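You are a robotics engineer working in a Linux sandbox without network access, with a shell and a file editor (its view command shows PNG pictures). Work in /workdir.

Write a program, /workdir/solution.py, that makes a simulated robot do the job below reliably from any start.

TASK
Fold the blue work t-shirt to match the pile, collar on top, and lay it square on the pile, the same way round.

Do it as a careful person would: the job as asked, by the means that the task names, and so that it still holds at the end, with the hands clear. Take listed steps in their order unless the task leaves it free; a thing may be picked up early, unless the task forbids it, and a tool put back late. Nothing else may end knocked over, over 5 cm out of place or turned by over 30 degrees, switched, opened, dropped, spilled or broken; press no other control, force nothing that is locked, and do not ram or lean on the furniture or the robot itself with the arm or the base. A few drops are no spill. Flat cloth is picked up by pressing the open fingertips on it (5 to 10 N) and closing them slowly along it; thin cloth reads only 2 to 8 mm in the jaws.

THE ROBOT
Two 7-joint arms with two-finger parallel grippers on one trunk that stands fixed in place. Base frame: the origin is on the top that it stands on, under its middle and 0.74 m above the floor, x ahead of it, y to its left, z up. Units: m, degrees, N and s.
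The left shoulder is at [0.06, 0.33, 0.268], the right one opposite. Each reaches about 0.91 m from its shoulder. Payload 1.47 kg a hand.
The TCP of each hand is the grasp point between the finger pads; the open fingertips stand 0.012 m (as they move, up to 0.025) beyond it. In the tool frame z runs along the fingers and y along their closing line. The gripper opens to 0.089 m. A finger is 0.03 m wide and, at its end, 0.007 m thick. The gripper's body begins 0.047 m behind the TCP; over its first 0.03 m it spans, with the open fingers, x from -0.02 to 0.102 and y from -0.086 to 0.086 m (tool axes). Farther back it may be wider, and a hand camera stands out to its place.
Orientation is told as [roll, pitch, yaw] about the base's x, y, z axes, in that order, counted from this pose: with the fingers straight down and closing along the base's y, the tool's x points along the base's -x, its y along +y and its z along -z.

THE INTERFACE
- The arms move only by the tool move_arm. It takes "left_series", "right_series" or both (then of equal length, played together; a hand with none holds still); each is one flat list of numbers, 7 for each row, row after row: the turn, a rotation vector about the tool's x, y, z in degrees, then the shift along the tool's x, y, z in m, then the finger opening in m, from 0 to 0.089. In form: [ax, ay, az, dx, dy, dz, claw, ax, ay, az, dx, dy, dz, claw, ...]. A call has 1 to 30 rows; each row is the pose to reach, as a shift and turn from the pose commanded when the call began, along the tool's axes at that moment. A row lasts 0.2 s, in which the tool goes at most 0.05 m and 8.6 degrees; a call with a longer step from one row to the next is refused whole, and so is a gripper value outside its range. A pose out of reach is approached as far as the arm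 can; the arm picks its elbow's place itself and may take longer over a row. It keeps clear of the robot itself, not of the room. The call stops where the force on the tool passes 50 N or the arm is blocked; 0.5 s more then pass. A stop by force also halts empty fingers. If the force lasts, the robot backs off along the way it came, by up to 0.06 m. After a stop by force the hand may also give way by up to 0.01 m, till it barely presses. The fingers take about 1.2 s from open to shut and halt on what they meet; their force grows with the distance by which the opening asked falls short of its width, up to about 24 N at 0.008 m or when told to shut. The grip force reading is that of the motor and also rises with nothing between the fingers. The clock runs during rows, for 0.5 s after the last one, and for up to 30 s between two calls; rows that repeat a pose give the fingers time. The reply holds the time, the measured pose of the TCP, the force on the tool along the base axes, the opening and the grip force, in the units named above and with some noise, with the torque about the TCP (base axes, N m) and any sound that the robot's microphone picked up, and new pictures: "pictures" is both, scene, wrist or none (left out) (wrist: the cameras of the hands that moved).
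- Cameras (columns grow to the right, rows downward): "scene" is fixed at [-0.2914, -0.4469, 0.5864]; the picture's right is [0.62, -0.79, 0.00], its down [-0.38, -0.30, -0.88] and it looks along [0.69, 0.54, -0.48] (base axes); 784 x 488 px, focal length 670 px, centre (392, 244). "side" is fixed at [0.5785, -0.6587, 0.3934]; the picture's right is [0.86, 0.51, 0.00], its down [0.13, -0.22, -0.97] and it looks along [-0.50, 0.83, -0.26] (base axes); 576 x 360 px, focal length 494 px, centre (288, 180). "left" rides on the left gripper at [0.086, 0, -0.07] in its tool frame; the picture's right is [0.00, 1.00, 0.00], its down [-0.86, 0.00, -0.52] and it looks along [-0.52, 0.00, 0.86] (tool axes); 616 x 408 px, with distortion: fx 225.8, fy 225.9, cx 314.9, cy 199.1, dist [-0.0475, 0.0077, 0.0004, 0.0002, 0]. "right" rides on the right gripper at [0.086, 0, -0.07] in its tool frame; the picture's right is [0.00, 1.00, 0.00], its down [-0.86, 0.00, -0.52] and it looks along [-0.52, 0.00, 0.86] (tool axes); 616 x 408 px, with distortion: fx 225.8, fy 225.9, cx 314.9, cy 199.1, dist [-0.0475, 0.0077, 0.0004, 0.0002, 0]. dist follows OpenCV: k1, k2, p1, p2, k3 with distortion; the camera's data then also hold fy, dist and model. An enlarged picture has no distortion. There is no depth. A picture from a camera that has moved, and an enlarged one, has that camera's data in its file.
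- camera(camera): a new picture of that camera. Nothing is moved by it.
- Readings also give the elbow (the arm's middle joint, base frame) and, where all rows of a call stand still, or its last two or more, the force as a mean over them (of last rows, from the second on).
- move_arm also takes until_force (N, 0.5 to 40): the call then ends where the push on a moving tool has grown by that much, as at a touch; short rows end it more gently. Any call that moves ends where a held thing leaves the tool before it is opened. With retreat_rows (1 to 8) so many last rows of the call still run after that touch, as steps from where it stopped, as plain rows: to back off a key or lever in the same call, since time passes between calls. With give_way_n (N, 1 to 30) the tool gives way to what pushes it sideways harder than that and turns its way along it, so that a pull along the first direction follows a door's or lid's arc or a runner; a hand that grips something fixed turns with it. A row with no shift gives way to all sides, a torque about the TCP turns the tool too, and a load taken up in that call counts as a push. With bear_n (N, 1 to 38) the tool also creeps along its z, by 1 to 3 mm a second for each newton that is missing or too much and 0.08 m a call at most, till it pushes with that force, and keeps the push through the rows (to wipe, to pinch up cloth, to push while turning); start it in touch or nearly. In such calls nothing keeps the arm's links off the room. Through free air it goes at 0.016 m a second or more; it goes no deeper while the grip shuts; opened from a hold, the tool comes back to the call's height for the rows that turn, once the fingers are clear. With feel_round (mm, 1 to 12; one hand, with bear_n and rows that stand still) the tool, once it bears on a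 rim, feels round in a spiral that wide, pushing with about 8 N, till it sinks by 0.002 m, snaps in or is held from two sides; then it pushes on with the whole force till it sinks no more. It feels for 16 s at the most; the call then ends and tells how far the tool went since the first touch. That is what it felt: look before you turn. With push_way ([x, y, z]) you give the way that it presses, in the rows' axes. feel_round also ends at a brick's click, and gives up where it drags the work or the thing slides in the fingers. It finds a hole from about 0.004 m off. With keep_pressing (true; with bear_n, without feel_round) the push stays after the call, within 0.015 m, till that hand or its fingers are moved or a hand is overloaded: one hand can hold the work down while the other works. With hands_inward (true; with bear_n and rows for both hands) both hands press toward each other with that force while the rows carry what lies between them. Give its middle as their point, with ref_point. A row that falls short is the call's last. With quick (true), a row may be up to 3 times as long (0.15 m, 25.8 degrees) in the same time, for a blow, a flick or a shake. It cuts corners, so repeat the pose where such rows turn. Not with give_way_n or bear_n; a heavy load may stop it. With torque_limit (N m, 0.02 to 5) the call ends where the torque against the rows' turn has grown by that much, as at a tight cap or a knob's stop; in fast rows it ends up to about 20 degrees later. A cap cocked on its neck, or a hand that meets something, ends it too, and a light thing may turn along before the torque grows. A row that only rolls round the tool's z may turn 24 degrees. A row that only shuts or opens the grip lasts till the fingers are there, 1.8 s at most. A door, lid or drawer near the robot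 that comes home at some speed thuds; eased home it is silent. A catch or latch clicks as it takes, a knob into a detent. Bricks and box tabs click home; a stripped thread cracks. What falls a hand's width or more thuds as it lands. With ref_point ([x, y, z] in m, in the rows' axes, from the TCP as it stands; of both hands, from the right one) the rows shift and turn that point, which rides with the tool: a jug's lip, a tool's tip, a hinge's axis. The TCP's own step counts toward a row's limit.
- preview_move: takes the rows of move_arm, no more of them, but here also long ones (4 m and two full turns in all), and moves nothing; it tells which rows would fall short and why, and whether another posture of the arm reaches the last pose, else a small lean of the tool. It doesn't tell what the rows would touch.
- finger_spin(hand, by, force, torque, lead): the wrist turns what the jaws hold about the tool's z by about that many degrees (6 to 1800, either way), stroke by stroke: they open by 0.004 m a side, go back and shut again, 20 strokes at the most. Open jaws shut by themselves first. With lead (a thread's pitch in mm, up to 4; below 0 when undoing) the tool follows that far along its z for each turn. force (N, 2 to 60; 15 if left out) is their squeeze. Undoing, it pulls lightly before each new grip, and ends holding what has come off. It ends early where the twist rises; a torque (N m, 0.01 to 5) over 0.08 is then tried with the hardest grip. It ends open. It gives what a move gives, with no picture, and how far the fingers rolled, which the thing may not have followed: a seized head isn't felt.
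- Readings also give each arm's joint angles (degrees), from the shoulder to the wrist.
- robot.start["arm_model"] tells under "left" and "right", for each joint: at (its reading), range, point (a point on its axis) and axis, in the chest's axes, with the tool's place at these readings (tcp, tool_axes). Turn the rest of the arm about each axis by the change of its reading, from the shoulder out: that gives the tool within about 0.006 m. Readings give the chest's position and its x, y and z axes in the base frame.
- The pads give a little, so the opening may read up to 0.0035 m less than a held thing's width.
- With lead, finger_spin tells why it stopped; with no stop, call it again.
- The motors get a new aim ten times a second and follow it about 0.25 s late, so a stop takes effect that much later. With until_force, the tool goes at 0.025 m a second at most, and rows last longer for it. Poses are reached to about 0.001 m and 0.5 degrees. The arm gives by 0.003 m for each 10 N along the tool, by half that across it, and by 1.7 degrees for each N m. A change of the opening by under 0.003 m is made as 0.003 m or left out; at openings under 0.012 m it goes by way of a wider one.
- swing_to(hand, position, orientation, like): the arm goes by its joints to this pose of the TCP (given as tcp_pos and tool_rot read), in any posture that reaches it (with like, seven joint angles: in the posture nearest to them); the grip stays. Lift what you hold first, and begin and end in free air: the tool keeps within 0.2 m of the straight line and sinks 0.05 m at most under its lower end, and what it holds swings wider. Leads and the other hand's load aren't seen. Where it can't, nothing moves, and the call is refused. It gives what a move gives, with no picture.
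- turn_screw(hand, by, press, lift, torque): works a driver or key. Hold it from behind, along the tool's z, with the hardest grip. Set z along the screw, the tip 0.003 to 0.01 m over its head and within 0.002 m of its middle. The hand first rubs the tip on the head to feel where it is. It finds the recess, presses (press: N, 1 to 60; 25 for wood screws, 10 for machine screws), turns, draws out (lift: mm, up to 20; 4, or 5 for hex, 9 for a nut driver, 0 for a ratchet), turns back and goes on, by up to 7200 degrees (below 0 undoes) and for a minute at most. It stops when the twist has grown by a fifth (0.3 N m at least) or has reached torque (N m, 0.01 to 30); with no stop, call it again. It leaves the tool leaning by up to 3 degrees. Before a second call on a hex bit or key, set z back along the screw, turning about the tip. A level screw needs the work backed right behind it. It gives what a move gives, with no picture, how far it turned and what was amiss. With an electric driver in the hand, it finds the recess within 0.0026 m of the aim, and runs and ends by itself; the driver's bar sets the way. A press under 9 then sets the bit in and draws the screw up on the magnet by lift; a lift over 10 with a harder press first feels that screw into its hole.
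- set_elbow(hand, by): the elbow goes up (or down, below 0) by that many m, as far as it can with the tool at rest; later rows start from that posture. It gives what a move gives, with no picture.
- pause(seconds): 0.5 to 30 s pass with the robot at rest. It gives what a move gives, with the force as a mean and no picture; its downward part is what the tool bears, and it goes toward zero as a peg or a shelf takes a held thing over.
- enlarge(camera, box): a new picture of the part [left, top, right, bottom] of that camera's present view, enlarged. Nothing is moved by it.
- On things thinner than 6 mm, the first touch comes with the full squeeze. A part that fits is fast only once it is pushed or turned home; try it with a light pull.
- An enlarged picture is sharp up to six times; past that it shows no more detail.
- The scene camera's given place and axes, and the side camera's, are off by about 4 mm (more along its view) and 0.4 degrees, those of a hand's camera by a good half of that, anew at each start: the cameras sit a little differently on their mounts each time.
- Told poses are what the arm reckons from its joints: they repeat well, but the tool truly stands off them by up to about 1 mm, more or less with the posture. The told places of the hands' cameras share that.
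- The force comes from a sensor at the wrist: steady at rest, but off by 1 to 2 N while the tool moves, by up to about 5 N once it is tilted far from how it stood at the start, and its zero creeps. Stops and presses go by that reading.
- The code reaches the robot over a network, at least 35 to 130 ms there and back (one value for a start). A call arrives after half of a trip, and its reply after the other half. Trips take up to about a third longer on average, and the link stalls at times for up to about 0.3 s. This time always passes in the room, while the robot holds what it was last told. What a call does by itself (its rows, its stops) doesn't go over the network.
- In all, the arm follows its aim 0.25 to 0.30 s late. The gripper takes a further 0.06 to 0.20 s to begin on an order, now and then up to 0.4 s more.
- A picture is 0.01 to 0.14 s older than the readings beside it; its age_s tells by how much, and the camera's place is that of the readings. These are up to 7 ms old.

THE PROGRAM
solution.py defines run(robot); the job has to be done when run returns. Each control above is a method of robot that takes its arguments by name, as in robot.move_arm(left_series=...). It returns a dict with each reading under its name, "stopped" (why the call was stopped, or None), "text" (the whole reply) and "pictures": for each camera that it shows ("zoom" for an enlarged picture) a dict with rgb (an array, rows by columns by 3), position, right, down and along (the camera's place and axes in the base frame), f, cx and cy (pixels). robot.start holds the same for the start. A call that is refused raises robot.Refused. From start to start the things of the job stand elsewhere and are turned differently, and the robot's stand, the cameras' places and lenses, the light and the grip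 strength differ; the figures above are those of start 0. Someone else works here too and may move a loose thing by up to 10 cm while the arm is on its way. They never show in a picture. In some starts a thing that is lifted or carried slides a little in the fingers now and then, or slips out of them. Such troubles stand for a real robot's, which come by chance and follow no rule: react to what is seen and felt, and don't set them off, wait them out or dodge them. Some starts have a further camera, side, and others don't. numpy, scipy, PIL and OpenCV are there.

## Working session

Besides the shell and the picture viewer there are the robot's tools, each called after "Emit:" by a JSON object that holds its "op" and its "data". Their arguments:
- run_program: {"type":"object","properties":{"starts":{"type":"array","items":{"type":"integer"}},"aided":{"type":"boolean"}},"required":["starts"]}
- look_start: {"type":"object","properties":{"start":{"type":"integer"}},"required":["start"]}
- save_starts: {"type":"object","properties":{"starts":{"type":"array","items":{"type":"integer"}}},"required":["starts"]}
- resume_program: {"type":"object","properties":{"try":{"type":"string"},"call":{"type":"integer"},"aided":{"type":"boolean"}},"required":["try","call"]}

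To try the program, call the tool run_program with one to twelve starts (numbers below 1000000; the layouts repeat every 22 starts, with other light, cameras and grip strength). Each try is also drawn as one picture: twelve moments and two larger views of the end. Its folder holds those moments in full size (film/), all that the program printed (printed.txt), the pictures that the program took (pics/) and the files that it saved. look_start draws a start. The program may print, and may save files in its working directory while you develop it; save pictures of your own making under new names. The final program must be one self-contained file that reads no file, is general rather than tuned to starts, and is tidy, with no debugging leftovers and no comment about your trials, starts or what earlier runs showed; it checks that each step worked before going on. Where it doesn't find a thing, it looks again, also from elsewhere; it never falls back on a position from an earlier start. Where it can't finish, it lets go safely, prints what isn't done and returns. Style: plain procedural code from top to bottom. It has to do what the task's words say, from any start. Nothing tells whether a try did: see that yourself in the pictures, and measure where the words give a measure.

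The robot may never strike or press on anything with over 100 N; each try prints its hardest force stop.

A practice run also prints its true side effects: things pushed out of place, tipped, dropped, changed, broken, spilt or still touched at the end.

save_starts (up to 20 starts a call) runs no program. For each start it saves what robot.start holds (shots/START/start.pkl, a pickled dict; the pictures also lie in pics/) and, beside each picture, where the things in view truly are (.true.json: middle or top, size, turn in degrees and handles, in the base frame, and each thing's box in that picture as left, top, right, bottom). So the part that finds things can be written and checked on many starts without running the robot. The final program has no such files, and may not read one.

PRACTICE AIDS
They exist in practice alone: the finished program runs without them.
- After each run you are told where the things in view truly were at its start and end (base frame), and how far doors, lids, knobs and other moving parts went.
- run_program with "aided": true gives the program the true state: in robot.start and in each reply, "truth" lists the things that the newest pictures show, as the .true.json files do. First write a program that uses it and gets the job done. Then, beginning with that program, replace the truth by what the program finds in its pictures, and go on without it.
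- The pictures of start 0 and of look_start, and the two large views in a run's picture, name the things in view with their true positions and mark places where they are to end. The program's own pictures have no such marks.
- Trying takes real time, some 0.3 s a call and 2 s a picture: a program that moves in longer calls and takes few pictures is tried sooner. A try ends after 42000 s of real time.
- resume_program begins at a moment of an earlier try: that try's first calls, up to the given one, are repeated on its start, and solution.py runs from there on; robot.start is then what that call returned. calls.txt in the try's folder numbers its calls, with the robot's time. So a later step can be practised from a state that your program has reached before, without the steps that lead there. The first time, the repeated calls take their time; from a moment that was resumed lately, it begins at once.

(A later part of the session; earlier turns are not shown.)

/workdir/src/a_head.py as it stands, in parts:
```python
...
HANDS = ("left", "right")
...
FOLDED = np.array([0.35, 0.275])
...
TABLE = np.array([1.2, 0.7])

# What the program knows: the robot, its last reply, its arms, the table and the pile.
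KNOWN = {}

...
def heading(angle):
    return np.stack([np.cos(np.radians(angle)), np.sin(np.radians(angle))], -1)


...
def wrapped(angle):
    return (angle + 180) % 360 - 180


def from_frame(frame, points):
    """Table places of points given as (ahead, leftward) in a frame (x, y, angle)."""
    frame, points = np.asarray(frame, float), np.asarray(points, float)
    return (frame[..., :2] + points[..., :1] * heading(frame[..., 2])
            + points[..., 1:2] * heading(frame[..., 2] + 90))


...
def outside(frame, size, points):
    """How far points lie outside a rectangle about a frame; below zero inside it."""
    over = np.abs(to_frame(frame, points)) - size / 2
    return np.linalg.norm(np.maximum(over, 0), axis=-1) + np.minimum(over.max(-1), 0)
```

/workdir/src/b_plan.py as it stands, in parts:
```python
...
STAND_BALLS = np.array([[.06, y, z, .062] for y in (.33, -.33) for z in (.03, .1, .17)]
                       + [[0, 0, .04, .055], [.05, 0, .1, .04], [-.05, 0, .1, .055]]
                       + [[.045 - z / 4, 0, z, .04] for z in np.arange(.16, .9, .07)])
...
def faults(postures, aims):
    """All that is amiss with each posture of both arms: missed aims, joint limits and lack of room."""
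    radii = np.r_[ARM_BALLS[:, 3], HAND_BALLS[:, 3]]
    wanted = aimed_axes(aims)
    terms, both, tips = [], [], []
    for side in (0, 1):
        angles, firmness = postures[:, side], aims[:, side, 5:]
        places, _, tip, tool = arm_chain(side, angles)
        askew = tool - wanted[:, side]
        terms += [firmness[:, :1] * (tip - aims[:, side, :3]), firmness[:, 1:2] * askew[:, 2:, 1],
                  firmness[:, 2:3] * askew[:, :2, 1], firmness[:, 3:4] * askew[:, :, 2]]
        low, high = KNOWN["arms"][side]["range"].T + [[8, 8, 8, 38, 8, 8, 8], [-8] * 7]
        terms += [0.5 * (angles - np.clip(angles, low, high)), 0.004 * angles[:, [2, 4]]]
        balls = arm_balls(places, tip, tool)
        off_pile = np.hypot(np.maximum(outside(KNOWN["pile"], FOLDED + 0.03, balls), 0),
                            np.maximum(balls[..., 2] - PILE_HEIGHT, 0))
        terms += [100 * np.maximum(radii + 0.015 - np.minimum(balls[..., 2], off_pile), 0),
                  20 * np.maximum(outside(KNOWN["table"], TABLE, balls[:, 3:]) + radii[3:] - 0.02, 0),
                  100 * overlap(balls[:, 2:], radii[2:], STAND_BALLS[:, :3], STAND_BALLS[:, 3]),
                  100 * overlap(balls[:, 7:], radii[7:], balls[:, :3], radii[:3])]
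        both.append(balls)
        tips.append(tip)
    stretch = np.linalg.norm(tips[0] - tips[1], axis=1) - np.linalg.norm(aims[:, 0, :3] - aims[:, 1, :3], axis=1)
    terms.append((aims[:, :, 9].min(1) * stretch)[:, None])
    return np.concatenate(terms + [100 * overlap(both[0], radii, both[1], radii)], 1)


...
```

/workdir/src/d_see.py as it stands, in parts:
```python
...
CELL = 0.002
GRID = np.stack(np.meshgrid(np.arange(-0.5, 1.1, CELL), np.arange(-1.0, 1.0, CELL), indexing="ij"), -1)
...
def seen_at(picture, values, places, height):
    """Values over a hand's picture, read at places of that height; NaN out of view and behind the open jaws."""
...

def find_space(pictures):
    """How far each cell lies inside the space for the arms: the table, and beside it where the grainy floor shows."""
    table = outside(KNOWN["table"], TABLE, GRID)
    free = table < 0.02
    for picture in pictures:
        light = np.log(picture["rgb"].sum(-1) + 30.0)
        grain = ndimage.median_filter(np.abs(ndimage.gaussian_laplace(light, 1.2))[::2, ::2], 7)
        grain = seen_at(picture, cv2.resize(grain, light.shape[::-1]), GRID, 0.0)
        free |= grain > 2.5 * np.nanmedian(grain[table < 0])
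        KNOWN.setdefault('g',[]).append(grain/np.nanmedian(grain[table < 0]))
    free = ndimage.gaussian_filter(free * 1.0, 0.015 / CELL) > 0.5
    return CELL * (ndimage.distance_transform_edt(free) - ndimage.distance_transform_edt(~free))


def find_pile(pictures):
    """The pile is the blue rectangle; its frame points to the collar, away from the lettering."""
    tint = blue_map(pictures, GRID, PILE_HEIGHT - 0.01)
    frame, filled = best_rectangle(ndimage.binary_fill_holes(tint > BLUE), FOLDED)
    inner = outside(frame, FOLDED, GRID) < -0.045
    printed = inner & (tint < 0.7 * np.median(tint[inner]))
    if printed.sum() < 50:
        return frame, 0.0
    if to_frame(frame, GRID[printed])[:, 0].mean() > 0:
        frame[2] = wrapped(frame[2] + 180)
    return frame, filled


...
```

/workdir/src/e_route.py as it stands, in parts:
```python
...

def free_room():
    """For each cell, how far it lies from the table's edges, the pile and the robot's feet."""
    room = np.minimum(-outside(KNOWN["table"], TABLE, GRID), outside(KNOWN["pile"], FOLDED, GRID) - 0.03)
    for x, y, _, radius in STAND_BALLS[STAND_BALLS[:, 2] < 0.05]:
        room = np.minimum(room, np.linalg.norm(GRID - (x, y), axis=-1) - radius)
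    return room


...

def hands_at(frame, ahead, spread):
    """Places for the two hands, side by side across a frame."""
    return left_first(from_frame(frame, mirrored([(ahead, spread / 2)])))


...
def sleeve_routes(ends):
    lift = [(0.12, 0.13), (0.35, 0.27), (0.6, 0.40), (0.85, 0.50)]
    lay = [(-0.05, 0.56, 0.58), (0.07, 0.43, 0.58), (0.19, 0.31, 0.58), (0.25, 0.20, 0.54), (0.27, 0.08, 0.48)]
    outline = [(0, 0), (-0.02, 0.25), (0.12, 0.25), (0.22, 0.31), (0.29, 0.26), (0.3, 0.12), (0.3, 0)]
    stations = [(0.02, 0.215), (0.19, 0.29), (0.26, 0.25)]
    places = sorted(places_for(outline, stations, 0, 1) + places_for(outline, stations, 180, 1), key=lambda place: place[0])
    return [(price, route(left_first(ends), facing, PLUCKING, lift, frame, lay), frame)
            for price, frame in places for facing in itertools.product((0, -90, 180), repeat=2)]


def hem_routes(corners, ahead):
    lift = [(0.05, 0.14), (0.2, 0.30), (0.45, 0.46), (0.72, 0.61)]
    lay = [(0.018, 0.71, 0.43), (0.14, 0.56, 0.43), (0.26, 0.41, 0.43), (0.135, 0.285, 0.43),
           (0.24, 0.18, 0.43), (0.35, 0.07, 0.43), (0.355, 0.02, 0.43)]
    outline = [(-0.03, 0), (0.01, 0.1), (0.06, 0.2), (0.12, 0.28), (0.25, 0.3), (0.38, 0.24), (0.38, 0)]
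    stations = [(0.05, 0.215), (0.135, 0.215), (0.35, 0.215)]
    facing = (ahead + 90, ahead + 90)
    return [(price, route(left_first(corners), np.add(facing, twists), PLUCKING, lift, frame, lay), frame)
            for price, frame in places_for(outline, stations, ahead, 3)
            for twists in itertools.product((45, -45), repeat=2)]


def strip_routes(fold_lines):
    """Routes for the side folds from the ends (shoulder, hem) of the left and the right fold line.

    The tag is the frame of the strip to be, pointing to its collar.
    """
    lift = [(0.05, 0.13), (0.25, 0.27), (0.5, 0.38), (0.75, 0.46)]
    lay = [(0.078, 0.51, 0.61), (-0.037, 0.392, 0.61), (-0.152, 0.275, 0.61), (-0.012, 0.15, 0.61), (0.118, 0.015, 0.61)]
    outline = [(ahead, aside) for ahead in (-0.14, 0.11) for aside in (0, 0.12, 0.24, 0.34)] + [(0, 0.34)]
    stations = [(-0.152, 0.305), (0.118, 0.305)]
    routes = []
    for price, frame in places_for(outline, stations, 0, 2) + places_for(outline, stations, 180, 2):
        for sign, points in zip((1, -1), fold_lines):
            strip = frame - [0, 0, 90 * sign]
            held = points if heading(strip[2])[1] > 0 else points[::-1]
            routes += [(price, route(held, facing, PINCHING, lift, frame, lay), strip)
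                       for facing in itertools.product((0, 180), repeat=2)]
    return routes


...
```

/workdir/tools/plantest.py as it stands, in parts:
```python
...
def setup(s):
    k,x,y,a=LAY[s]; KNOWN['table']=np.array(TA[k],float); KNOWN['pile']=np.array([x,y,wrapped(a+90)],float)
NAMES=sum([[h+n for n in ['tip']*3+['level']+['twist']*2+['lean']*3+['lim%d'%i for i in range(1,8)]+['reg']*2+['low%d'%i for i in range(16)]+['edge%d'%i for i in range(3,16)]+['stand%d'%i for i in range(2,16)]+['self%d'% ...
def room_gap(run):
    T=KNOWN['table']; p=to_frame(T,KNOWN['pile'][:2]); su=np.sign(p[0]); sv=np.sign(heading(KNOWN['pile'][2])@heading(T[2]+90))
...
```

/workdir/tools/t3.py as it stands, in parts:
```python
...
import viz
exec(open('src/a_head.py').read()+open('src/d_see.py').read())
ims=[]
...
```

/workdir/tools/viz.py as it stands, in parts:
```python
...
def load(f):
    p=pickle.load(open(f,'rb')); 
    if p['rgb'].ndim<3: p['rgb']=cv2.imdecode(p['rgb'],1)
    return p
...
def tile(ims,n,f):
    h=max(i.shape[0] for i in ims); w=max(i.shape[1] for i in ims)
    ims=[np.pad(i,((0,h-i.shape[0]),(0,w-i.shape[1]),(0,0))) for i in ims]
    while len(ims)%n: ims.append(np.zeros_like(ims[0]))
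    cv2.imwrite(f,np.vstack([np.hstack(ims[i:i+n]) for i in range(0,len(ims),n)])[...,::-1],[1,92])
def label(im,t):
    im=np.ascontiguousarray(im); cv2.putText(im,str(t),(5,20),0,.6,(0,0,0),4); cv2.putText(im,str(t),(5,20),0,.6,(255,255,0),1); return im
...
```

View /workdir/view/a.jpg

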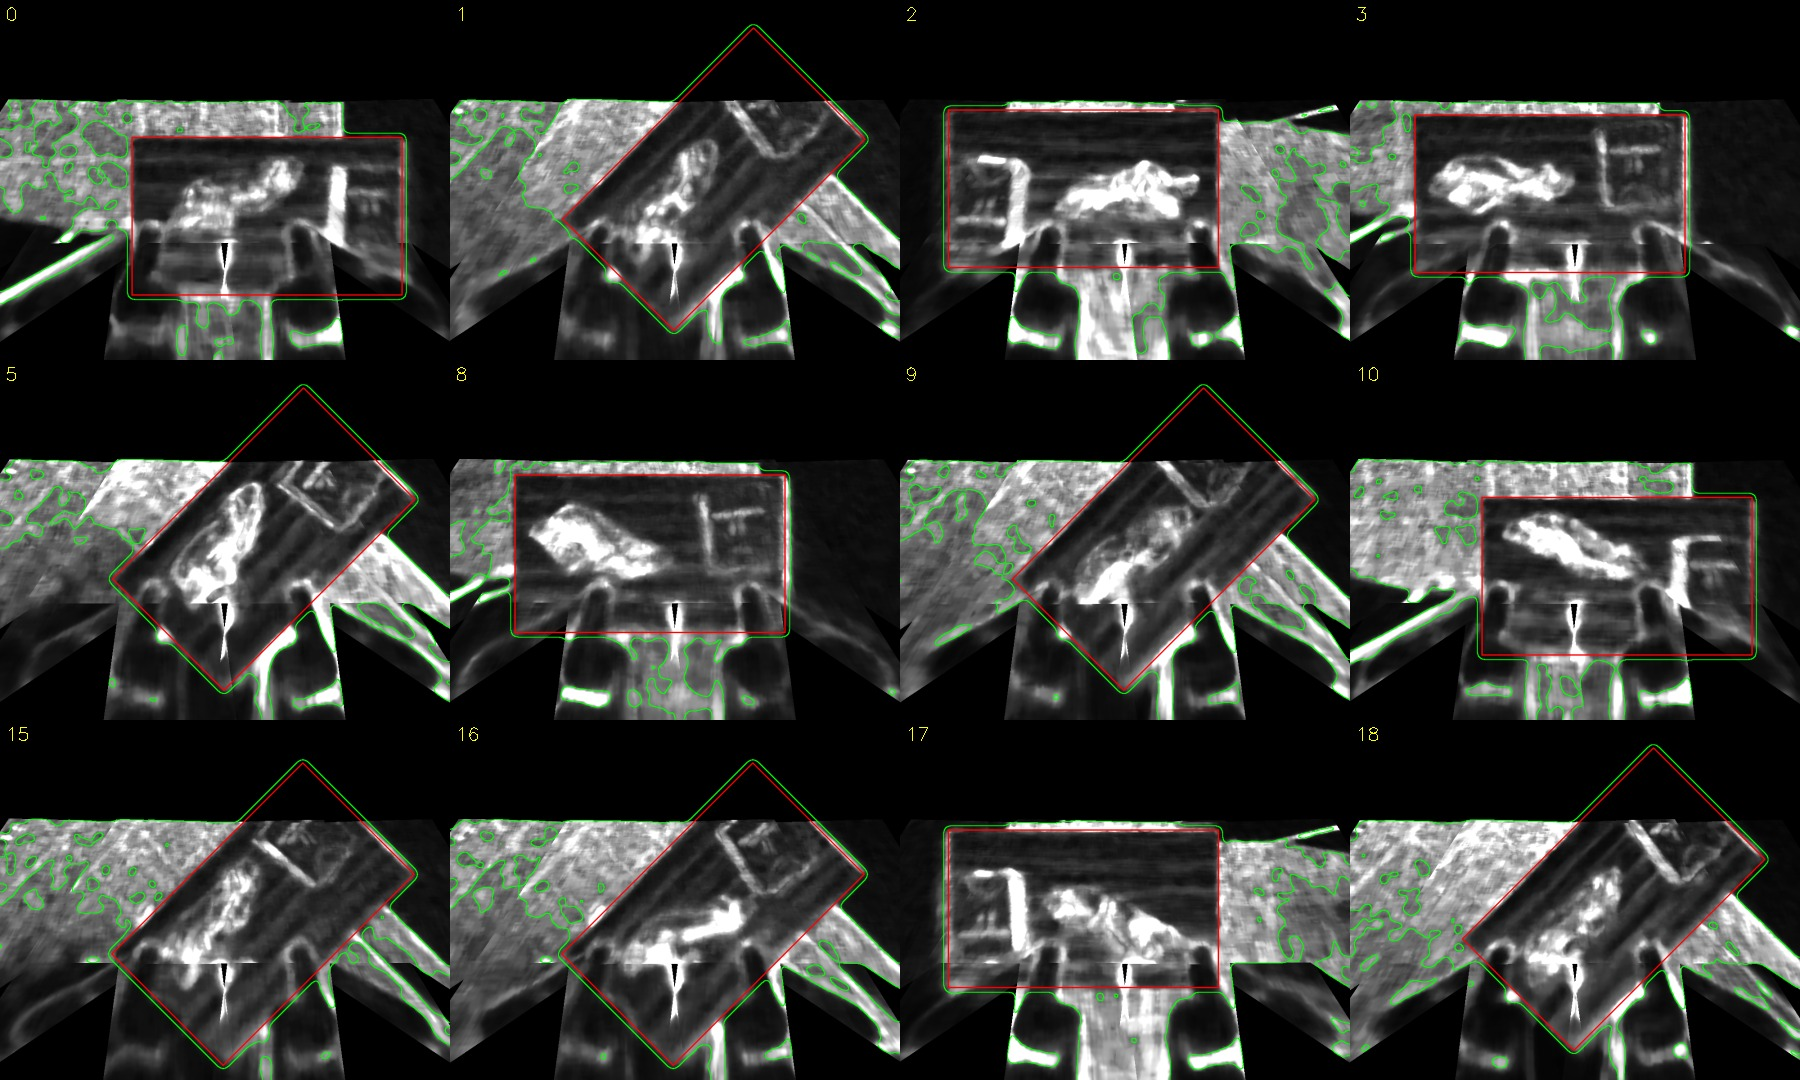

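```bash
cd /workdir && python3 - <<'E'
s=open('src/d_see.py').read()
a=s.index('def find_space'); b=s.index('def find_pile')
open('dev/find_space.py','w').write(s[a:b])
open('src/d_see.py','w').write(s[:a]+s[b:])
s=open('src/b_plan.py').read()
s=s.replace('20 * np.maximum(outside(KNOWN["table"], TABLE, balls[:, 3:]) + radii[3:] - 0.02, 0)','100 * np.maximum(outside(KNOWN["table"], TABLE, balls[:, 3:]) + radii[3:], 0)')
open('src/b_plan.py','w').write(s)
s=open('src/e_route.py').read()
a=s.index('def free_room'); b=s.index('def hands_at')
s=s[:a]+'''def free_room(places):
    """How far places lie from the table's edges, the pile and the robot's feet."""
    room = np.minimum(-outside(KNOWN["table"], TABLE, places), outside(KNOWN["pile"], FOLDED, places) - 0.03)
    for x, y, _, radius in STAND_BALLS[STAND_BALLS[:, 2] < 0.05]:
        room = np.minimum(room, np.linalg.norm(places - (x, y), axis=-1) - radius)
    return room


def mirrored(points):
    return np.array([(ahead, sign * aside) for ahead, aside in points for sign in (1, -1)])


def places_for(outline, stations, ahead, count):
    """Good frames, pointing roughly to the bearing ahead, for laying cloth down; each with a cost.

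    The outline of the cloth and the stations of the hands are given for the frame's left half.
    """
    spots, step, half = GRID[::3, ::3], 3 * CELL, 80
    room = np.float32(free_room(spots))
    inside = room > 0
    found = []
    for off in range(-60, 61, 5):
        corners = np.int32(np.round(from_frame((0, 0, ahead + off), mirrored(outline)) / step + half))
        shape = cv2.fillConvexPoly(np.zeros((2 * half + 1,) * 2, np.uint8), cv2.convexHull(corners), 1).T
        gaps = cv2.erode(room, shape)[inside]
        frames = np.c_[spots[inside], np.full(len(gaps), ahead + off)]
        hands = from_frame(frames[:, None], mirrored(stations) * [1, heading(ahead)[0]]).reshape(len(gaps), -1, 2, 2)
        reach = np.linalg.norm(hands - KNOWN["shoulders"], axis=-1)
        strain = ((reach - np.clip(reach, 0.27, 0.55)) / 0.07) ** 2 + (np.maximum(0.06 - free_room(hands), 0) / 0.02) ** 2
        costs = (np.maximum(0.035 - gaps, 0) / 0.012) ** 2 + strain.sum((1, 2)) + (off / 35) ** 2
        found.append((costs.min(), off, frames[costs.argmin()]))
    chosen = []
    for cost, _, frame in sorted(found):
        if all(abs(frame[2] - other[2]) >= 20 and cost < least + 8 for least, other in chosen):
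            chosen.append((cost, frame))
    return chosen[:count]


'''+s[b:]
s=s.replace("outline = [(0, 0), (-0.02, 0.25), (0.12, 0.25), (0.22, 0.31), (0.29, 0.26), (0.3, 0.12), (0.3, 0)]","outline = [(-0.02, 0.25), (0.22, 0.31), (0.29, 0.26)]")
s=s.replace("outline = [(-0.03, 0), (0.01, 0.1), (0.06, 0.2), (0.12, 0.28), (0.25, 0.3), (0.38, 0.24), (0.38, 0)]","outline = [(-0.015, 0.07), (0.06, 0.2), (0.12, 0.27), (0.25, 0.29), (0.38, 0.24)]")
s=s.replace("outline = [(ahead, aside) for ahead in (-0.14, 0.11) for aside in (0, 0.12, 0.24, 0.34)] + [(0, 0.34)]","outline = [(-0.14, 0.34), (0.12, 0.34)]")
s=s.replace("stations = [(0.02, 0.215), (0.19, 0.29), (0.26, 0.25)]","stations = [(-0.02, 0.29), (0.02, 0.215), (0.19, 0.29), (0.26, 0.25)]")
open('src/e_route.py','w').write(s)
E
(python3 tools/plantest.py 1234 0,1,2 > /tmp/a.txt 2>&1 &  python3 tools/plantest.py 1234 3,5,16 > /tmp/b.txt 2>&1; wait); cat /tmp/a.txt /tmp/b.txt
```

```text
0 ('A', 0.17, -0.62, 90)
  P1 n=18 4.5s [24, 26, 26, 28] price 10 [  0.42  -0.09 185.  ] fac [-180.  -90.] lean [-18, -1] err 0.000 room 0.338 0.029 Llean@1:2 Rlean@7:2
  P2 n=4 2.3s [24, 25, 28, 29] price 11 [0.09 0.   0.  ] fac [ 45. 135.] lean [0, 4] err 0.000 room 0.335 0.028 
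  P3 n=32 6.7s [23, 24, 30, 30] price 8 [  0.29  -0.08 270.  ] fac [-180.    0.] lean [-4, -4] err 0.001 room 0.106 0.057 Rlevel@11:1
  P4 -90 n=4 3.0s [57, 60, 66, 69] price 0 [0 0] fac [0. 0.] lean [0, 10] err 0.010 room -0.002 0.195 Llean@8:6 cross7@8:5 Redge8@8:5 Ltip@14:4 Lstand4@8:3
  P4 90 n=4 2.8s [92, 121, 159, 200] price 0 [0 0] fac [0. 0.] lean [-11, -12] err 0.009 room -0.015 0.232 Redge8@8:15 stretch@9:15 Rlevel@8:7 Rtwist@8:6 Llean@8:6
1 ('B', 0.596, -0.427, 127)
  P1 n=18 5.0s [33, 35, 36, 59] price 7 [ 0.2  -0.08 35.  ] fac [-90. -90.] lean [8, -3] err 0.001 room 0.37 0.151 Ltwist@9:3 Llevel@9:3 Llean@9:2 Llean@8:2 Llean@8:2
  P2 n=8 2.7s [35, 38, 39, 40] price 4 [ 0.13 -0.14 30.  ] fac [45. 45.] lean [15, 8] err 0.001 room 0.367 0.233 Llevel@7:4 Llean@1:4 Llean@1:2 Rlean@2:1 Ltwist@7:1
  P3 n=16 3.3s [29, 31, 33, 38] price 12 [  0.26  -0.03 125.  ] fac [-180. -180.] lean [1, -3] err 0.001 room 0.31 0.283 Llean@8:2 Llean@8:1 Llean@8:1
  P4 125 n=4 2.6s [21, 31, 126, 275] price 0 [0 0] fac [0. 0.] lean [-9, -9] err 0.000 room 0.091 0.139 Llean@8:3 Llean@1:2 Rlean@1:1
  P4 -55 n=4 2.6s [11, 13, 13, 17] price 0 [0 0] fac [-180. -180.] lean [6, -8] err 0.000 room 0.035 0.274 Llean@8:2 Llean@8:2
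2 ('C', 0.234, 0.57, -94)
  P1 n=18 2.8s [12, 16, 16, 16] price 1 [  0.53  -0.06 180.  ] fac [-90. -90.] lean [-20, -6] err 0.000 room 0.338 0.029 Llean@1:4 Rlean@7:1
  P2 n=12 2.8s [12, 12, 14, 14] price 1 [  0.51   0.03 205.  ] fac [-135. -135.] lean [-4, -2] err 0.000 room 0.333 0.03 Rlean@7:1 Llean@7:1
  P3 n=32 5.1s [15, 15, 15, 17] price 1 [ 0.4  -0.04 90.  ] fac [0. 0.] lean [0, -8] err 0.000 room 0.378 0.029 
  P4 90 n=4 2.6s [35, 39, 127, 158] price 0 [1 0] fac [-180. -180.] lean [-4, -9] err 0.003 room 0.02 0.129 Rtwist@14:8 Rlevel@14:5 Rlean@8:3 Rtwist@14:2 Rstand14@14:2
  P4 90 n=4 3.1s [18, 27, 112, 144] price 0 [1 2] fac [-180. -180.] lean [-1, -10] err 0.001 room 0.02 0.128 Rlean@8:3 Rlevel@12:1
  P4 -90 n=4 2.7s [22, 30, 52, 62] price 0 [1 0] fac [0. 0.] lean [-7, -4] err 0.001 room 0.024 0.188 Rlevel@14:5 Rlean@8:3 Rtwist@14:1 Rtwist@14:1
  P4 -90 n=4 2.8s [11, 17, 17, 20] price 0 [1 2] fac [0. 0.] lean [-7, -3] err 0.001 room 0.02 0.188 Rlean@8:3
3 ('D', 0.36, -0.25, 96)
  P1 n=18 4.2s [4, 5, 5, 5] price 0 [ 0.18  0.34 -5.  ] fac [-180.    0.] lean [3, -3] err 0.000 room 0.046 0.191 
  P2 n=4 3.4s [13, 15, 20, 21] price 1 [ 0.16  0.3  -5.  ] fac [ 45. 135.] lean [0, 4] err 0.000 room 0.099 0.198 
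  P3 n=32 8.0s [7, 8, 11, 12] price 1 [   0.32    0.31 -110.  ] fac [-180.    0.] lean [2, -1] err 0.001 room 0.033 0.17 
  P4 -110 n=4 3.0s [28, 36, 51, 123] price 0 [0 0] fac [   0. -180.] lean [8, 0] err 0.002 room 0.016 0.1 Rlevel@1:13 Rtip@1:2 cross8@1:1
  P4 70 n=4 3.1s [19, 105, 107, 137] price 0 [0 0] fac [0. 0.] lean [-14, 4] err 0.001 room 0.016 0.126 Rlevel@8:3 Llean@2:1
5 ('B', 0.547, -0.457, 142)
  P1 n=18 4.7s [39, 43, 43, 65] price 10 [  0.4    0.07 215.  ] fac [  0. -90.] lean [13, -2] err 0.004 room 0.369 0.277 Llevel@7:4 Llean@1:4 Ltwist@7:4 Llean@1:2 Llean@8:1
  P2 n=8 4.7s [27, 30, 36, 39] price 5 [ 0.15 -0.12 40.  ] fac [135.  45.] lean [-22, 5] err 0.000 room 0.415 0.259 Llean@1:7
  P3 n=32 9.4s [45, 46, 46, 46] price 22 [  0.2   -0.05 110.  ] fac [-180. -180.] lean [8, 18] err 0.001 room 0.321 0.15 Llean@8:3 Rlean@1:1 Rlean@1:1 Llean@8:1
  P4 110 n=4 4.1s [95, 103, 219, 262] price 0 [0 0] fac [-180.    0.] lean [43, -16] err 0.027 room 0.127 0.251 Ltip@8:27 Llean@1:10 Rtip@8:5 Rtip@8:5 Llean@8:4
  P4 -70 n=4 4.1s [66, 67, 69, 79] price 0 [0 0] fac [-180. -180.] lean [-9, -16] err 0.027 room 0.061 0.265 Ltip@8:27 Rtip@8:5 Rtip@8:5 Ltwist@8:4 Llim4@8:2
16 ('b', 0.528, -0.394, 124)
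  P1 n=18 4.6s [73, 73, 78, 83] price 25 [  0.36   0.12 220.  ] fac [-180.  -90.] lean [-23, -14] err 0.010 room 0.374 0.274 Ltwist@7:6 Llean@1:6 Ledge12@7:4 Llevel@7:3 Llean@1:3
  P2 n=8 4.7s [39, 42, 47, 50] price 19 [ 0.15 -0.13 45.  ] fac [135.  45.] lean [-24, 3] err 0.001 room 0.415 0.314 Llean@1:7
  P3 n=32 9.1s [66, 66, 78, 78] price 42 [  0.22  -0.01 -60.  ] fac [-180.    0.] lean [-11, -4] err 0.001 room 0.33 0.105 Llean@8:4 Llean@9:1 Llean@8:1
  P4 -60 n=4 4.1s [9, 12, 13, 24] price 0 [0 0] fac [-180. -180.] lean [-4, -10] err 0.000 room 0.044 0.302 Llean@8:1
  P4 120 n=4 4.0s [18, 33, 108, 214] price 0 [0 0] fac [0. 0.] lean [-9, -9] err 0.000 room 0.105 0.157 Llean@8:2 Llean@1:1
```

```bash
cd /workdir && cat > tools/t4.py <<'E'
import sys; sys.path.insert(0,'tools')
import plantest as P
from plantest import *
rec=[]
orig=P.places_for
def pf(outline,st,ahead,count):
    r=orig(outline,st,ahead,count); rec.extend((c,f,outline) for c,f in r); return r
P.places_for=pf
ims=[]
for s in (0,10,1,5,9,15,16,2,3):
    setup(s); room=free_room(GRID); im=np.zeros(room.shape+(3,),'u1'); im[room>0]=200; im[outside(KNOWN['pile'],FOLDED,GRID)<0]=(0,0,200)
    pts=np.array([[.3,.2],[.3,-.2]]); t=str(s)
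    for k,f in enumerate((lambda:sleeve_routes(pts),lambda:hem_routes(pts,0 if heading(KNOWN['pile'][2])[0]<0 else 180),lambda:strip_routes([pts,pts]))):
        rec.clear(); f(); c,fr,o=min(rec,key=lambda r:r[0]); t+=' | %.0f %.0f'%(c,fr[2])
        cv2.polylines(im,[cv2.convexHull(np.int32((from_frame(fr,mirrored(o))-GRID[0,0])[:,::-1]/CELL))],True,[(255,0,0),(0,160,0),(200,0,200)][k],2)
    ims.append(viz.label(cv2.resize(im[::-1,::-1][80:680,80:920],None,fx=.6,fy=.6,interpolation=3),t))
viz.tile(ims,3,'view/a.jpg')
E
python3 tools/t4.py
```

```text
(no output)
```

View /workdir/view/a.jpg

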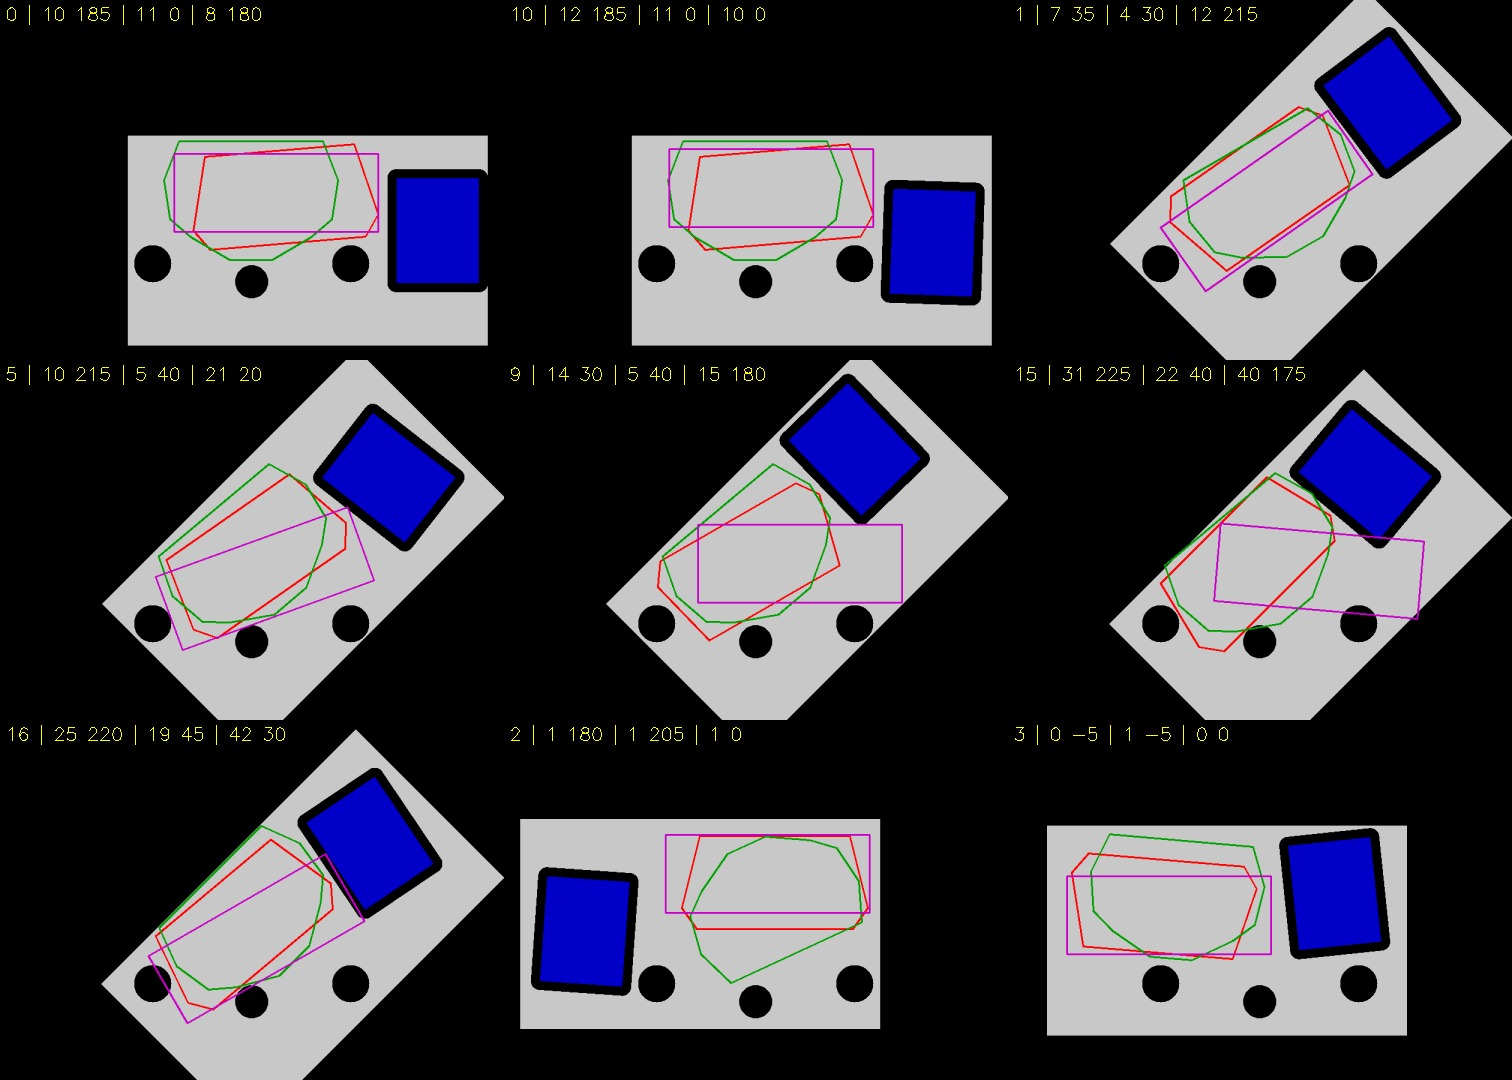

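```bash
cd /workdir && cat > tools/t5.py <<'E'
import sys; sys.path.insert(0,'tools')
from plantest import *
ims=[]
for s in (1,5,9,11,12,15,16,19,21):
  setup(s)
  def room_of(P,over):
    r=np.minimum(over-outside(KNOWN['table'],TABLE,P),outside(KNOWN['pile'],np.array([.33,.27]),P)-.012)
    for x,y,q in ((.06,.33,.06),(.06,-.33,.06),(0,0,.05)): r=np.minimum(r,np.linalg.norm(P-(x,y),axis=-1)-q)
    return r
  im=np.zeros(GRID.shape[:2]+(3,),'u1'); im[room_of(GRID,0)>0]=200; t=str(s)
  for over,col in ((.03,(255,0,0)),(.08,(0,160,0)),(.13,(0,0,255))):
    sp=GRID[200:600:2,300:650:2]; room=np.float32(room_of(GRID[::2,::2],over)); best=[]
    for a in range(-180,180,3):
        o=[(.34,.07),(.31,.135),(-.34,.135)]
        c=np.int32(np.round(from_frame((0,0,a),mirrored(o))/.004+100)); k=cv2.fillConvexPoly(np.zeros((201,201),'u1'),cv2.convexHull(c),1).T
        if abs(np.sin(np.radians(a)))<.4: continue
        k=k&~cv2.erode(k,np.ones((3,3)))|(k*(np.indices(k.shape)%4==0).all(0)).astype('u1')
        g=cv2.erode(room,k)[100:300,150:325]
        fr=np.concatenate([sp,np.full(sp.shape[:2]+(1,),a)],-1)
        H=from_frame(fr[:,:,None],mirrored([(.285,.13),(-.32,.13)]))
        r=np.linalg.norm(H[...,None,:]-KNOWN['shoulders'],axis=-1).min((2,3))
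        sc=np.minimum(g,(r-.13)/2); best.append((sc.max(),a,fr.reshape(-1,3)[sc.argmax()]))
    v,a,fr=max(best); t+=' | %.3f %d'%(v,a)
    cv2.polylines(im,[cv2.convexHull(np.int32((from_frame(fr,mirrored(o))-GRID[0,0])[:,::-1]/CELL))],True,col,2)
  ims.append(viz.label(cv2.resize(im[::-1,::-1][80:680,80:920],None,fx=.6,fy=.6,interpolation=3),t))
viz.tile(ims,3,'view/a.jpg')
E
python3 tools/t5.py
```

```text
(no output)
```

View /workdir/view/a.jpg

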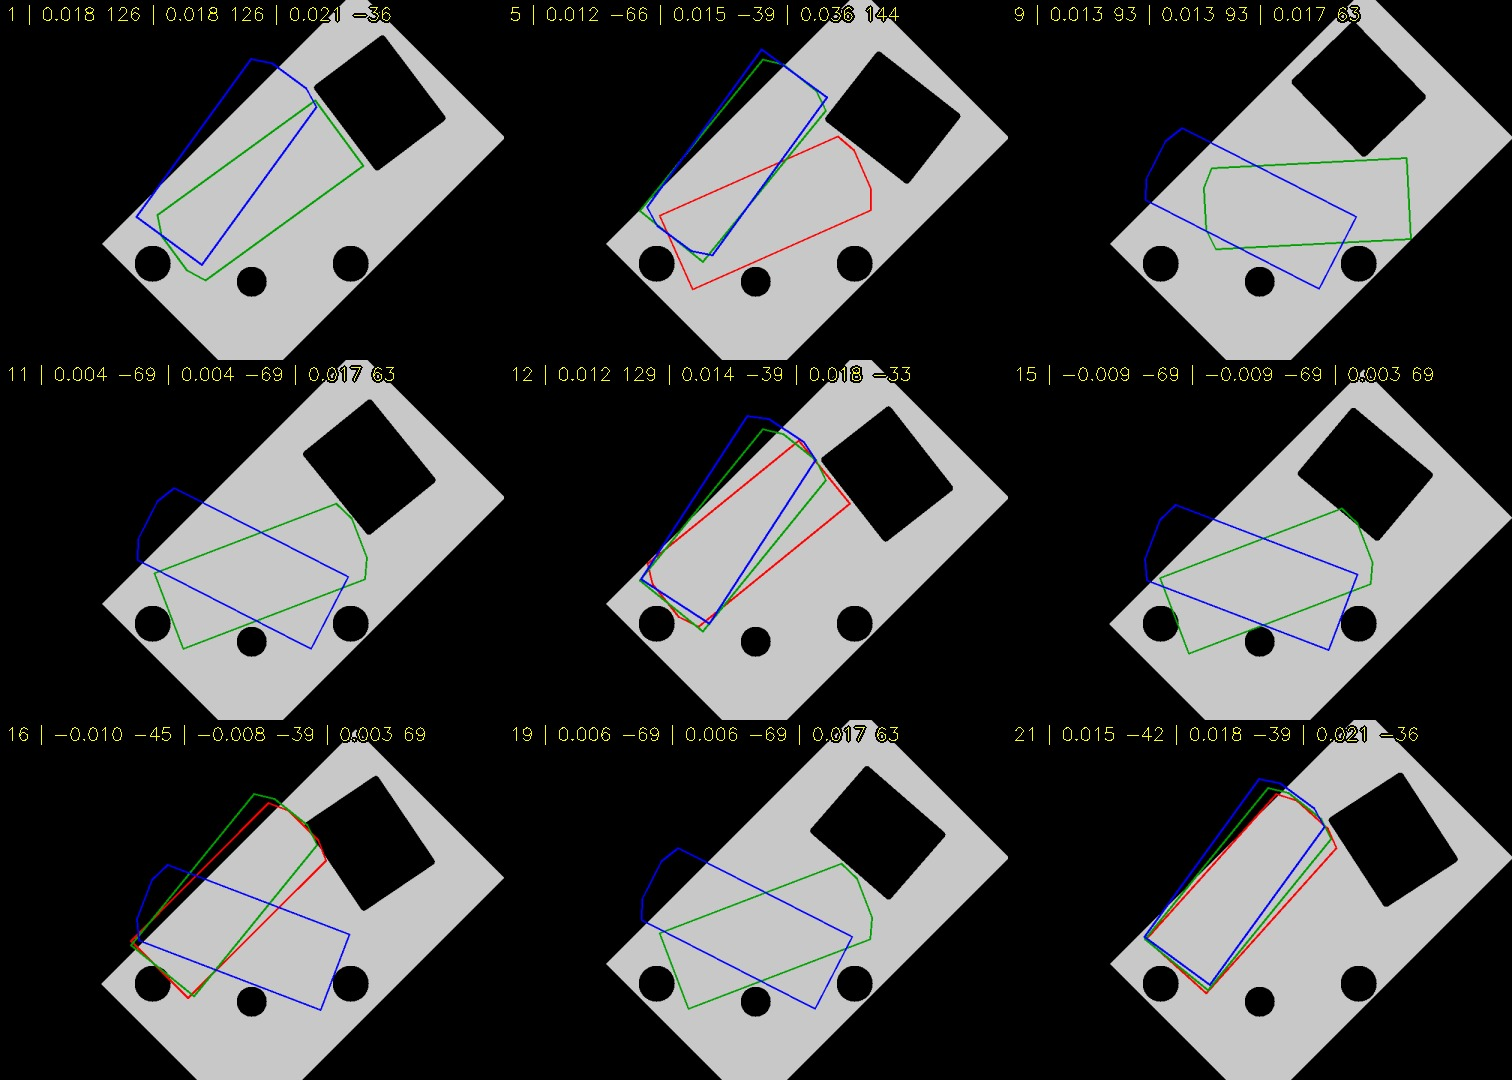

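```bash
cd /workdir && python3 - <<'E'
s=open('src/d_see.py').read()
s=s.replace('def find_pile','''def find_space(pictures):
    """How far each cell lies inside the space for the arms: the table, and beside it where the grainy floor shows."""
    table = outside(KNOWN["table"], TABLE, GRID)
    clear = table < 0.02
    for picture in pictures:
        light = np.log(picture["rgb"].sum(-1) + 30.0)
        grain = ndimage.median_filter(np.abs(ndimage.gaussian_laplace(light, 1.2))[::2, ::2], 7)
        grain = seen_at(picture, cv2.resize(grain, light.shape[::-1]), GRID, 0.0)
        clear |= grain > 1.25 * np.nanmedian(grain[table < 0])
    clear = ndimage.gaussian_filter(clear * 1.0, 0.015 / CELL) > 0.5
    free = (table < 0) | (ndimage.distance_transform_edt(clear) * CELL > 0.04)
    return ndimage.gaussian_filter(ndimage.distance_transform_edt(free) - ndimage.distance_transform_edt(~free), 3) * CELL


def find_pile''')
open('src/d_see.py','w').write(s)
s=open('src/b_plan.py').read()
s=s.replace('100 * np.maximum(outside(KNOWN["table"], TABLE, balls[:, 3:]) + radii[3:], 0)','120 * np.maximum(radii[3:] - looked_up(KNOWN["space"], balls[:, 3:]), 0)')
open('src/b_plan.py','w').write(s)
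s=open('src/d_see.py').read()
a=s.index('CELL = '); b=s.index('BLUE =')
grid=s[a:b]; open('src/d_see.py','w').write(s[:a]+s[b:])
s=open('src/a_head.py').read()
s=s.replace('\n# What the program','\n# Maps of the workplace, as seen from above, have a value for each of these places.\n'+grid+'\n# What the program')
s+='''def looked_up(values, points):
    """The values of a map at some points."""
    cells = (points[..., :2] - GRID[0, 0]) / CELL
    return ndimage.map_coordinates(values, np.moveaxis(cells, -1, 0), order=1, mode="nearest")


'''
open('src/a_head.py','w').write(s)
s=open('src/e_route.py').read()
a=s.index('def free_room'); b=s.index('def mirrored')
s=s[:a]+'''def free_room(places, overhang):
    """How far places lie from the pile, the robot's feet and a line that far beyond the table's edges."""
    room = np.minimum(overhang - outside(KNOWN["table"], TABLE, places), outside(KNOWN["pile"], FOLDED - 0.03, places) - 0.01)
    for x, y, _, radius in STAND_BALLS[STAND_BALLS[:, 2] < 0.15]:
        room = np.minimum(room, np.linalg.norm(places - (x, y), axis=-1) - radius + 0.01)
    return room


'''+s[b:]
s=s.replace("def places_for(outline, stations, ahead, count):","def places_for(outline, stations, ahead, count, overhang=0.0):").replace("free_room(spots))","free_room(spots, overhang))")
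s=s.replace("strain = ((reach - np.clip(reach, 0.27, 0.55)) / 0.07) ** 2 + (np.maximum(0.06 - free_room(hands), 0) / 0.02) ** 2","strain = ((0.21 / reach) ** 4 + (reach / 0.62) ** 8\n                  + (np.maximum(0.05 - outside(KNOWN[\"pile\"], FOLDED, hands), 0) / 0.02) ** 2\n                  + (np.maximum(0.09 - looked_up(KNOWN[\"space\"], hands), 0) / 0.03) ** 2)")
s=s.replace("places_for(outline, stations, 0, 2) + places_for(outline, stations, 180, 2)","places_for(outline, stations, 0, 2, 0.03) + places_for(outline, stations, 180, 2, 0.03)").replace("outline = [(-0.14, 0.34), (0.12, 0.34)]","outline = [(-0.14, 0.33), (0.137, 0.33)]")
s=s.replace("places_for(outline, stations, ahead, 3)","places_for(outline, stations, ahead, 3, 0.01)")
open('src/e_route.py','w').write(s)
s=open('tools/plantest.py').read()
s=s.replace("wrapped(a+90)],float)\n","""wrapped(a+90)],float)
    KNOWN['space']=find_space([viz.load('runs/005_start%d/top_%s.pkl'%(dict(A=0,B=1,b=16,C=2,D=3)[k],h)) for h in HANDS])
""")
open('tools/plantest.py','w').write(s)
s=open('tools/t4.py').read()
s=s.replace("ahead,count)","*a)").replace("free_room(GRID)","free_room(GRID,0)").replace("im[room>0]=200;","im[KNOWN['space']>0]=90; im[room>0]=200;")
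open('tools/t4.py','w').write(s)
E
python3 tools/t4.py; (python3 tools/plantest.py 1234 0,1,15 > /tmp/a.txt 2>&1 &  python3 tools/plantest.py 1234 3,9,16 > /tmp/b.txt 2>&1; wait); cat /tmp/a.txt /tmp/b.txt
```

```text
0 ('A', 0.17, -0.62, 90)
  P1 n=18 6.3s [19, 21, 21, 21] price 8 [  0.42  -0.14 185.  ] fac [-180.  -90.] lean [-19, -4] err 0.000 room 0.296 0.232 Llean@2:2
  P2 n=4 3.1s [25, 26, 27, 28] price 13 [0.11 0.   0.  ] fac [ 45. 135.] lean [-1, 5] err 0.000 room 0.338 0.043 
  P3 n=32 9.1s [14, 14, 15, 15] price 3 [ 0.35 -0.11 90.  ] fac [-180.    0.] lean [-6, 3] err 0.000 room 0.267 0.18 
  P4 90 n=4 4.1s [78, 79, 157, 202] price 0 [0 0] fac [-180.    0.] lean [30, -3] err 0.007 room 0.001 0.232 Lstand4@8:8 Rlevel@8:6 Rtwist@8:6 Llean@8:6 Llean@2:5
  P4 -90 n=4 4.3s [59, 61, 67, 71] price 0 [0 0] fac [0. 0.] lean [-1, 9] err 0.010 room 0.002 0.224 cross7@8:6 Llean@8:6 Redge8@8:4 Lstand4@8:4 Rlevel@8:4
1 ('B', 0.596, -0.427, 127)
  P1 n=18 6.4s [16, 16, 18, 18] price 6 [ 0.23 -0.11 35.  ] fac [  0. -90.] lean [15, -4] err 0.000 room 0.33 0.283 
  P2 n=8 4.3s [16, 20, 20, 21] price 3 [ 0.2  -0.17 40.  ] fac [135.  45.] lean [-2, 9] err 0.000 room 0.344 0.283 Rlean@7:1 Llean@7:1
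  P3 n=24 7.7s [17, 17, 17, 22] price 5 [  0.32  -0.02 125.  ] fac [-180.    0.] lean [0, 3] err 0.000 room 0.239 0.283 
  P4 125 n=4 4.3s [18, 25, 126, 271] price 0 [0 0] fac [0. 0.] lean [-7, -6] err 0.000 room 0.096 0.247 Llean@8:3 Llean@8:1
  P4 -55 n=4 4.3s [11, 12, 12, 16] price 0 [0 0] fac [-180. -180.] lean [6, -8] err 0.000 room 0.035 0.273 Llean@8:2 Llean@8:2
15 ('b', 0.558, -0.352, 140)
  P1 n=18 5.7s [35, 35, 39, 39] price 23 [  0.4    0.09 220.  ] fac [-180.  -90.] lean [15, -3] err 0.000 room 0.335 0.31 Llean@2:1
  P2 n=4 4.0s [32, 35, 36, 38] price 16 [ 0.15 -0.13 40.  ] fac [135.  45.] lean [-17, 1] err 0.000 room 0.372 0.305 Llean@1:5
  P3 n=32 9.3s [31, 31, 31, 36] price 20 [ 0.24 -0.25 85.  ] fac [-180. -180.] lean [0, 0] err 0.000 room 0.167 0.187 
  P4 85 n=4 4.1s [33, 80, 171, 340] price 0 [0 0] fac [0. 0.] lean [-13, -17] err 0.001 room 0.134 0.123 Llow14@2:5 Llean@8:3 Llean@1:2 Ltwist@8:2 Llean@8:2
  P4 -95 n=4 3.9s [8, 8, 8, 21] price 0 [0 0] fac [-180. -180.] lean [2, -8] err 0.000 room 0.074 0.293 
3 ('D', 0.36, -0.25, 96)
  P1 n=18 5.5s [6, 6, 7, 7] price 1 [  0.18   0.34 -15.  ] fac [0. 0.] lean [-3, -3] err 0.000 room 0.043 0.191 
  P2 n=12 5.1s [14, 15, 18, 27] price 2 [  0.15   0.28 -10.  ] fac [ 45. 135.] lean [-1, 4] err 0.000 room 0.083 0.197 
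  P3 n=32 6.9s [8, 8, 11, 12] price 1 [  0.29   0.31 -95.  ] fac [-180.    0.] lean [3, -2] err 0.000 room 0.047 0.148 
  P4 -95 n=4 3.4s [70, 72, 93, 212] price 0 [0 0] fac [   0. -180.] lean [12, -1] err 0.011 room 0.018 0.201 Rlevel@2:18 Llim4@2:7 cross8@2:6 Ltip@11:4 stretch@10:3
  P4 85 n=4 3.3s [17, 114, 117, 131] price 0 [0 0] fac [0. 0.] lean [-10, 4] err 0.001 room 0.018 0.082 Rlevel@8:2
9 ('B', 0.641, -0.33, 134)
  P1 n=18 4.2s [22, 22, 23, 24] price 10 [  0.41  -0.21 180.  ] fac [-180.  -90.] lean [-17, 0] err 0.000 room 0.239 0.096 Llean@2:2
  P2 n=8 4.5s [19, 22, 23, 27] price 5 [ 0.18 -0.14 40.  ] fac [135.  45.] lean [-7, 7] err 0.000 room 0.245 0.269 
  P3 n=32 7.5s [18, 18, 19, 22] price 5 [ 0.26 -0.18 95.  ] fac [-180. -180.] lean [-4, 0] err 0.000 room 0.227 0.114 
  P4 95 n=4 3.4s [46, 137, 148, 325] price 0 [0 0] fac [0. 0.] lean [-32, -28] err 0.001 room 0.179 0.283 Llean@1:8 Rlean@1:7 Redge3@0:5 Llean@8:2 cross15@1:2
  P4 -85 n=4 2.6s [9, 10, 10, 16] price 0 [0 0] fac [-180. -180.] lean [0, -11] err 0.000 room 0.088 0.277 Llean@8:1 Llean@8:1
16 ('b', 0.528, -0.394, 124)
  P1 n=18 5.2s [35, 35, 41, 41] price 20 [  0.4    0.09 220.  ] fac [-180.  -90.] lean [-24, -13] err 0.001 room 0.333 0.178 Llean@2:3 Rlean@2:1
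  P2 n=4 3.3s [27, 29, 30, 32] price 12 [ 0.16 -0.16 40.  ] fac [135.  45.] lean [-15, 4] err 0.000 room 0.337 0.305 Llean@1:5
  P3 n=16 4.8s [31, 34, 34, 37] price 15 [  0.27   0.   125.  ] fac [-180. -180.] lean [4, 4] err 0.001 room 0.293 0.298 
  P4 125 n=4 3.4s [15, 24, 113, 210] price 0 [0 0] fac [0. 0.] lean [-6, -5] err 0.000 room 0.104 0.132 Llean@8:2
  P4 -55 n=4 3.5s [8, 10, 10, 16] price 0 [0 0] fac [-180. -180.] lean [4, -7] err 0.000 room 0.047 0.303 Llean@8:1
```

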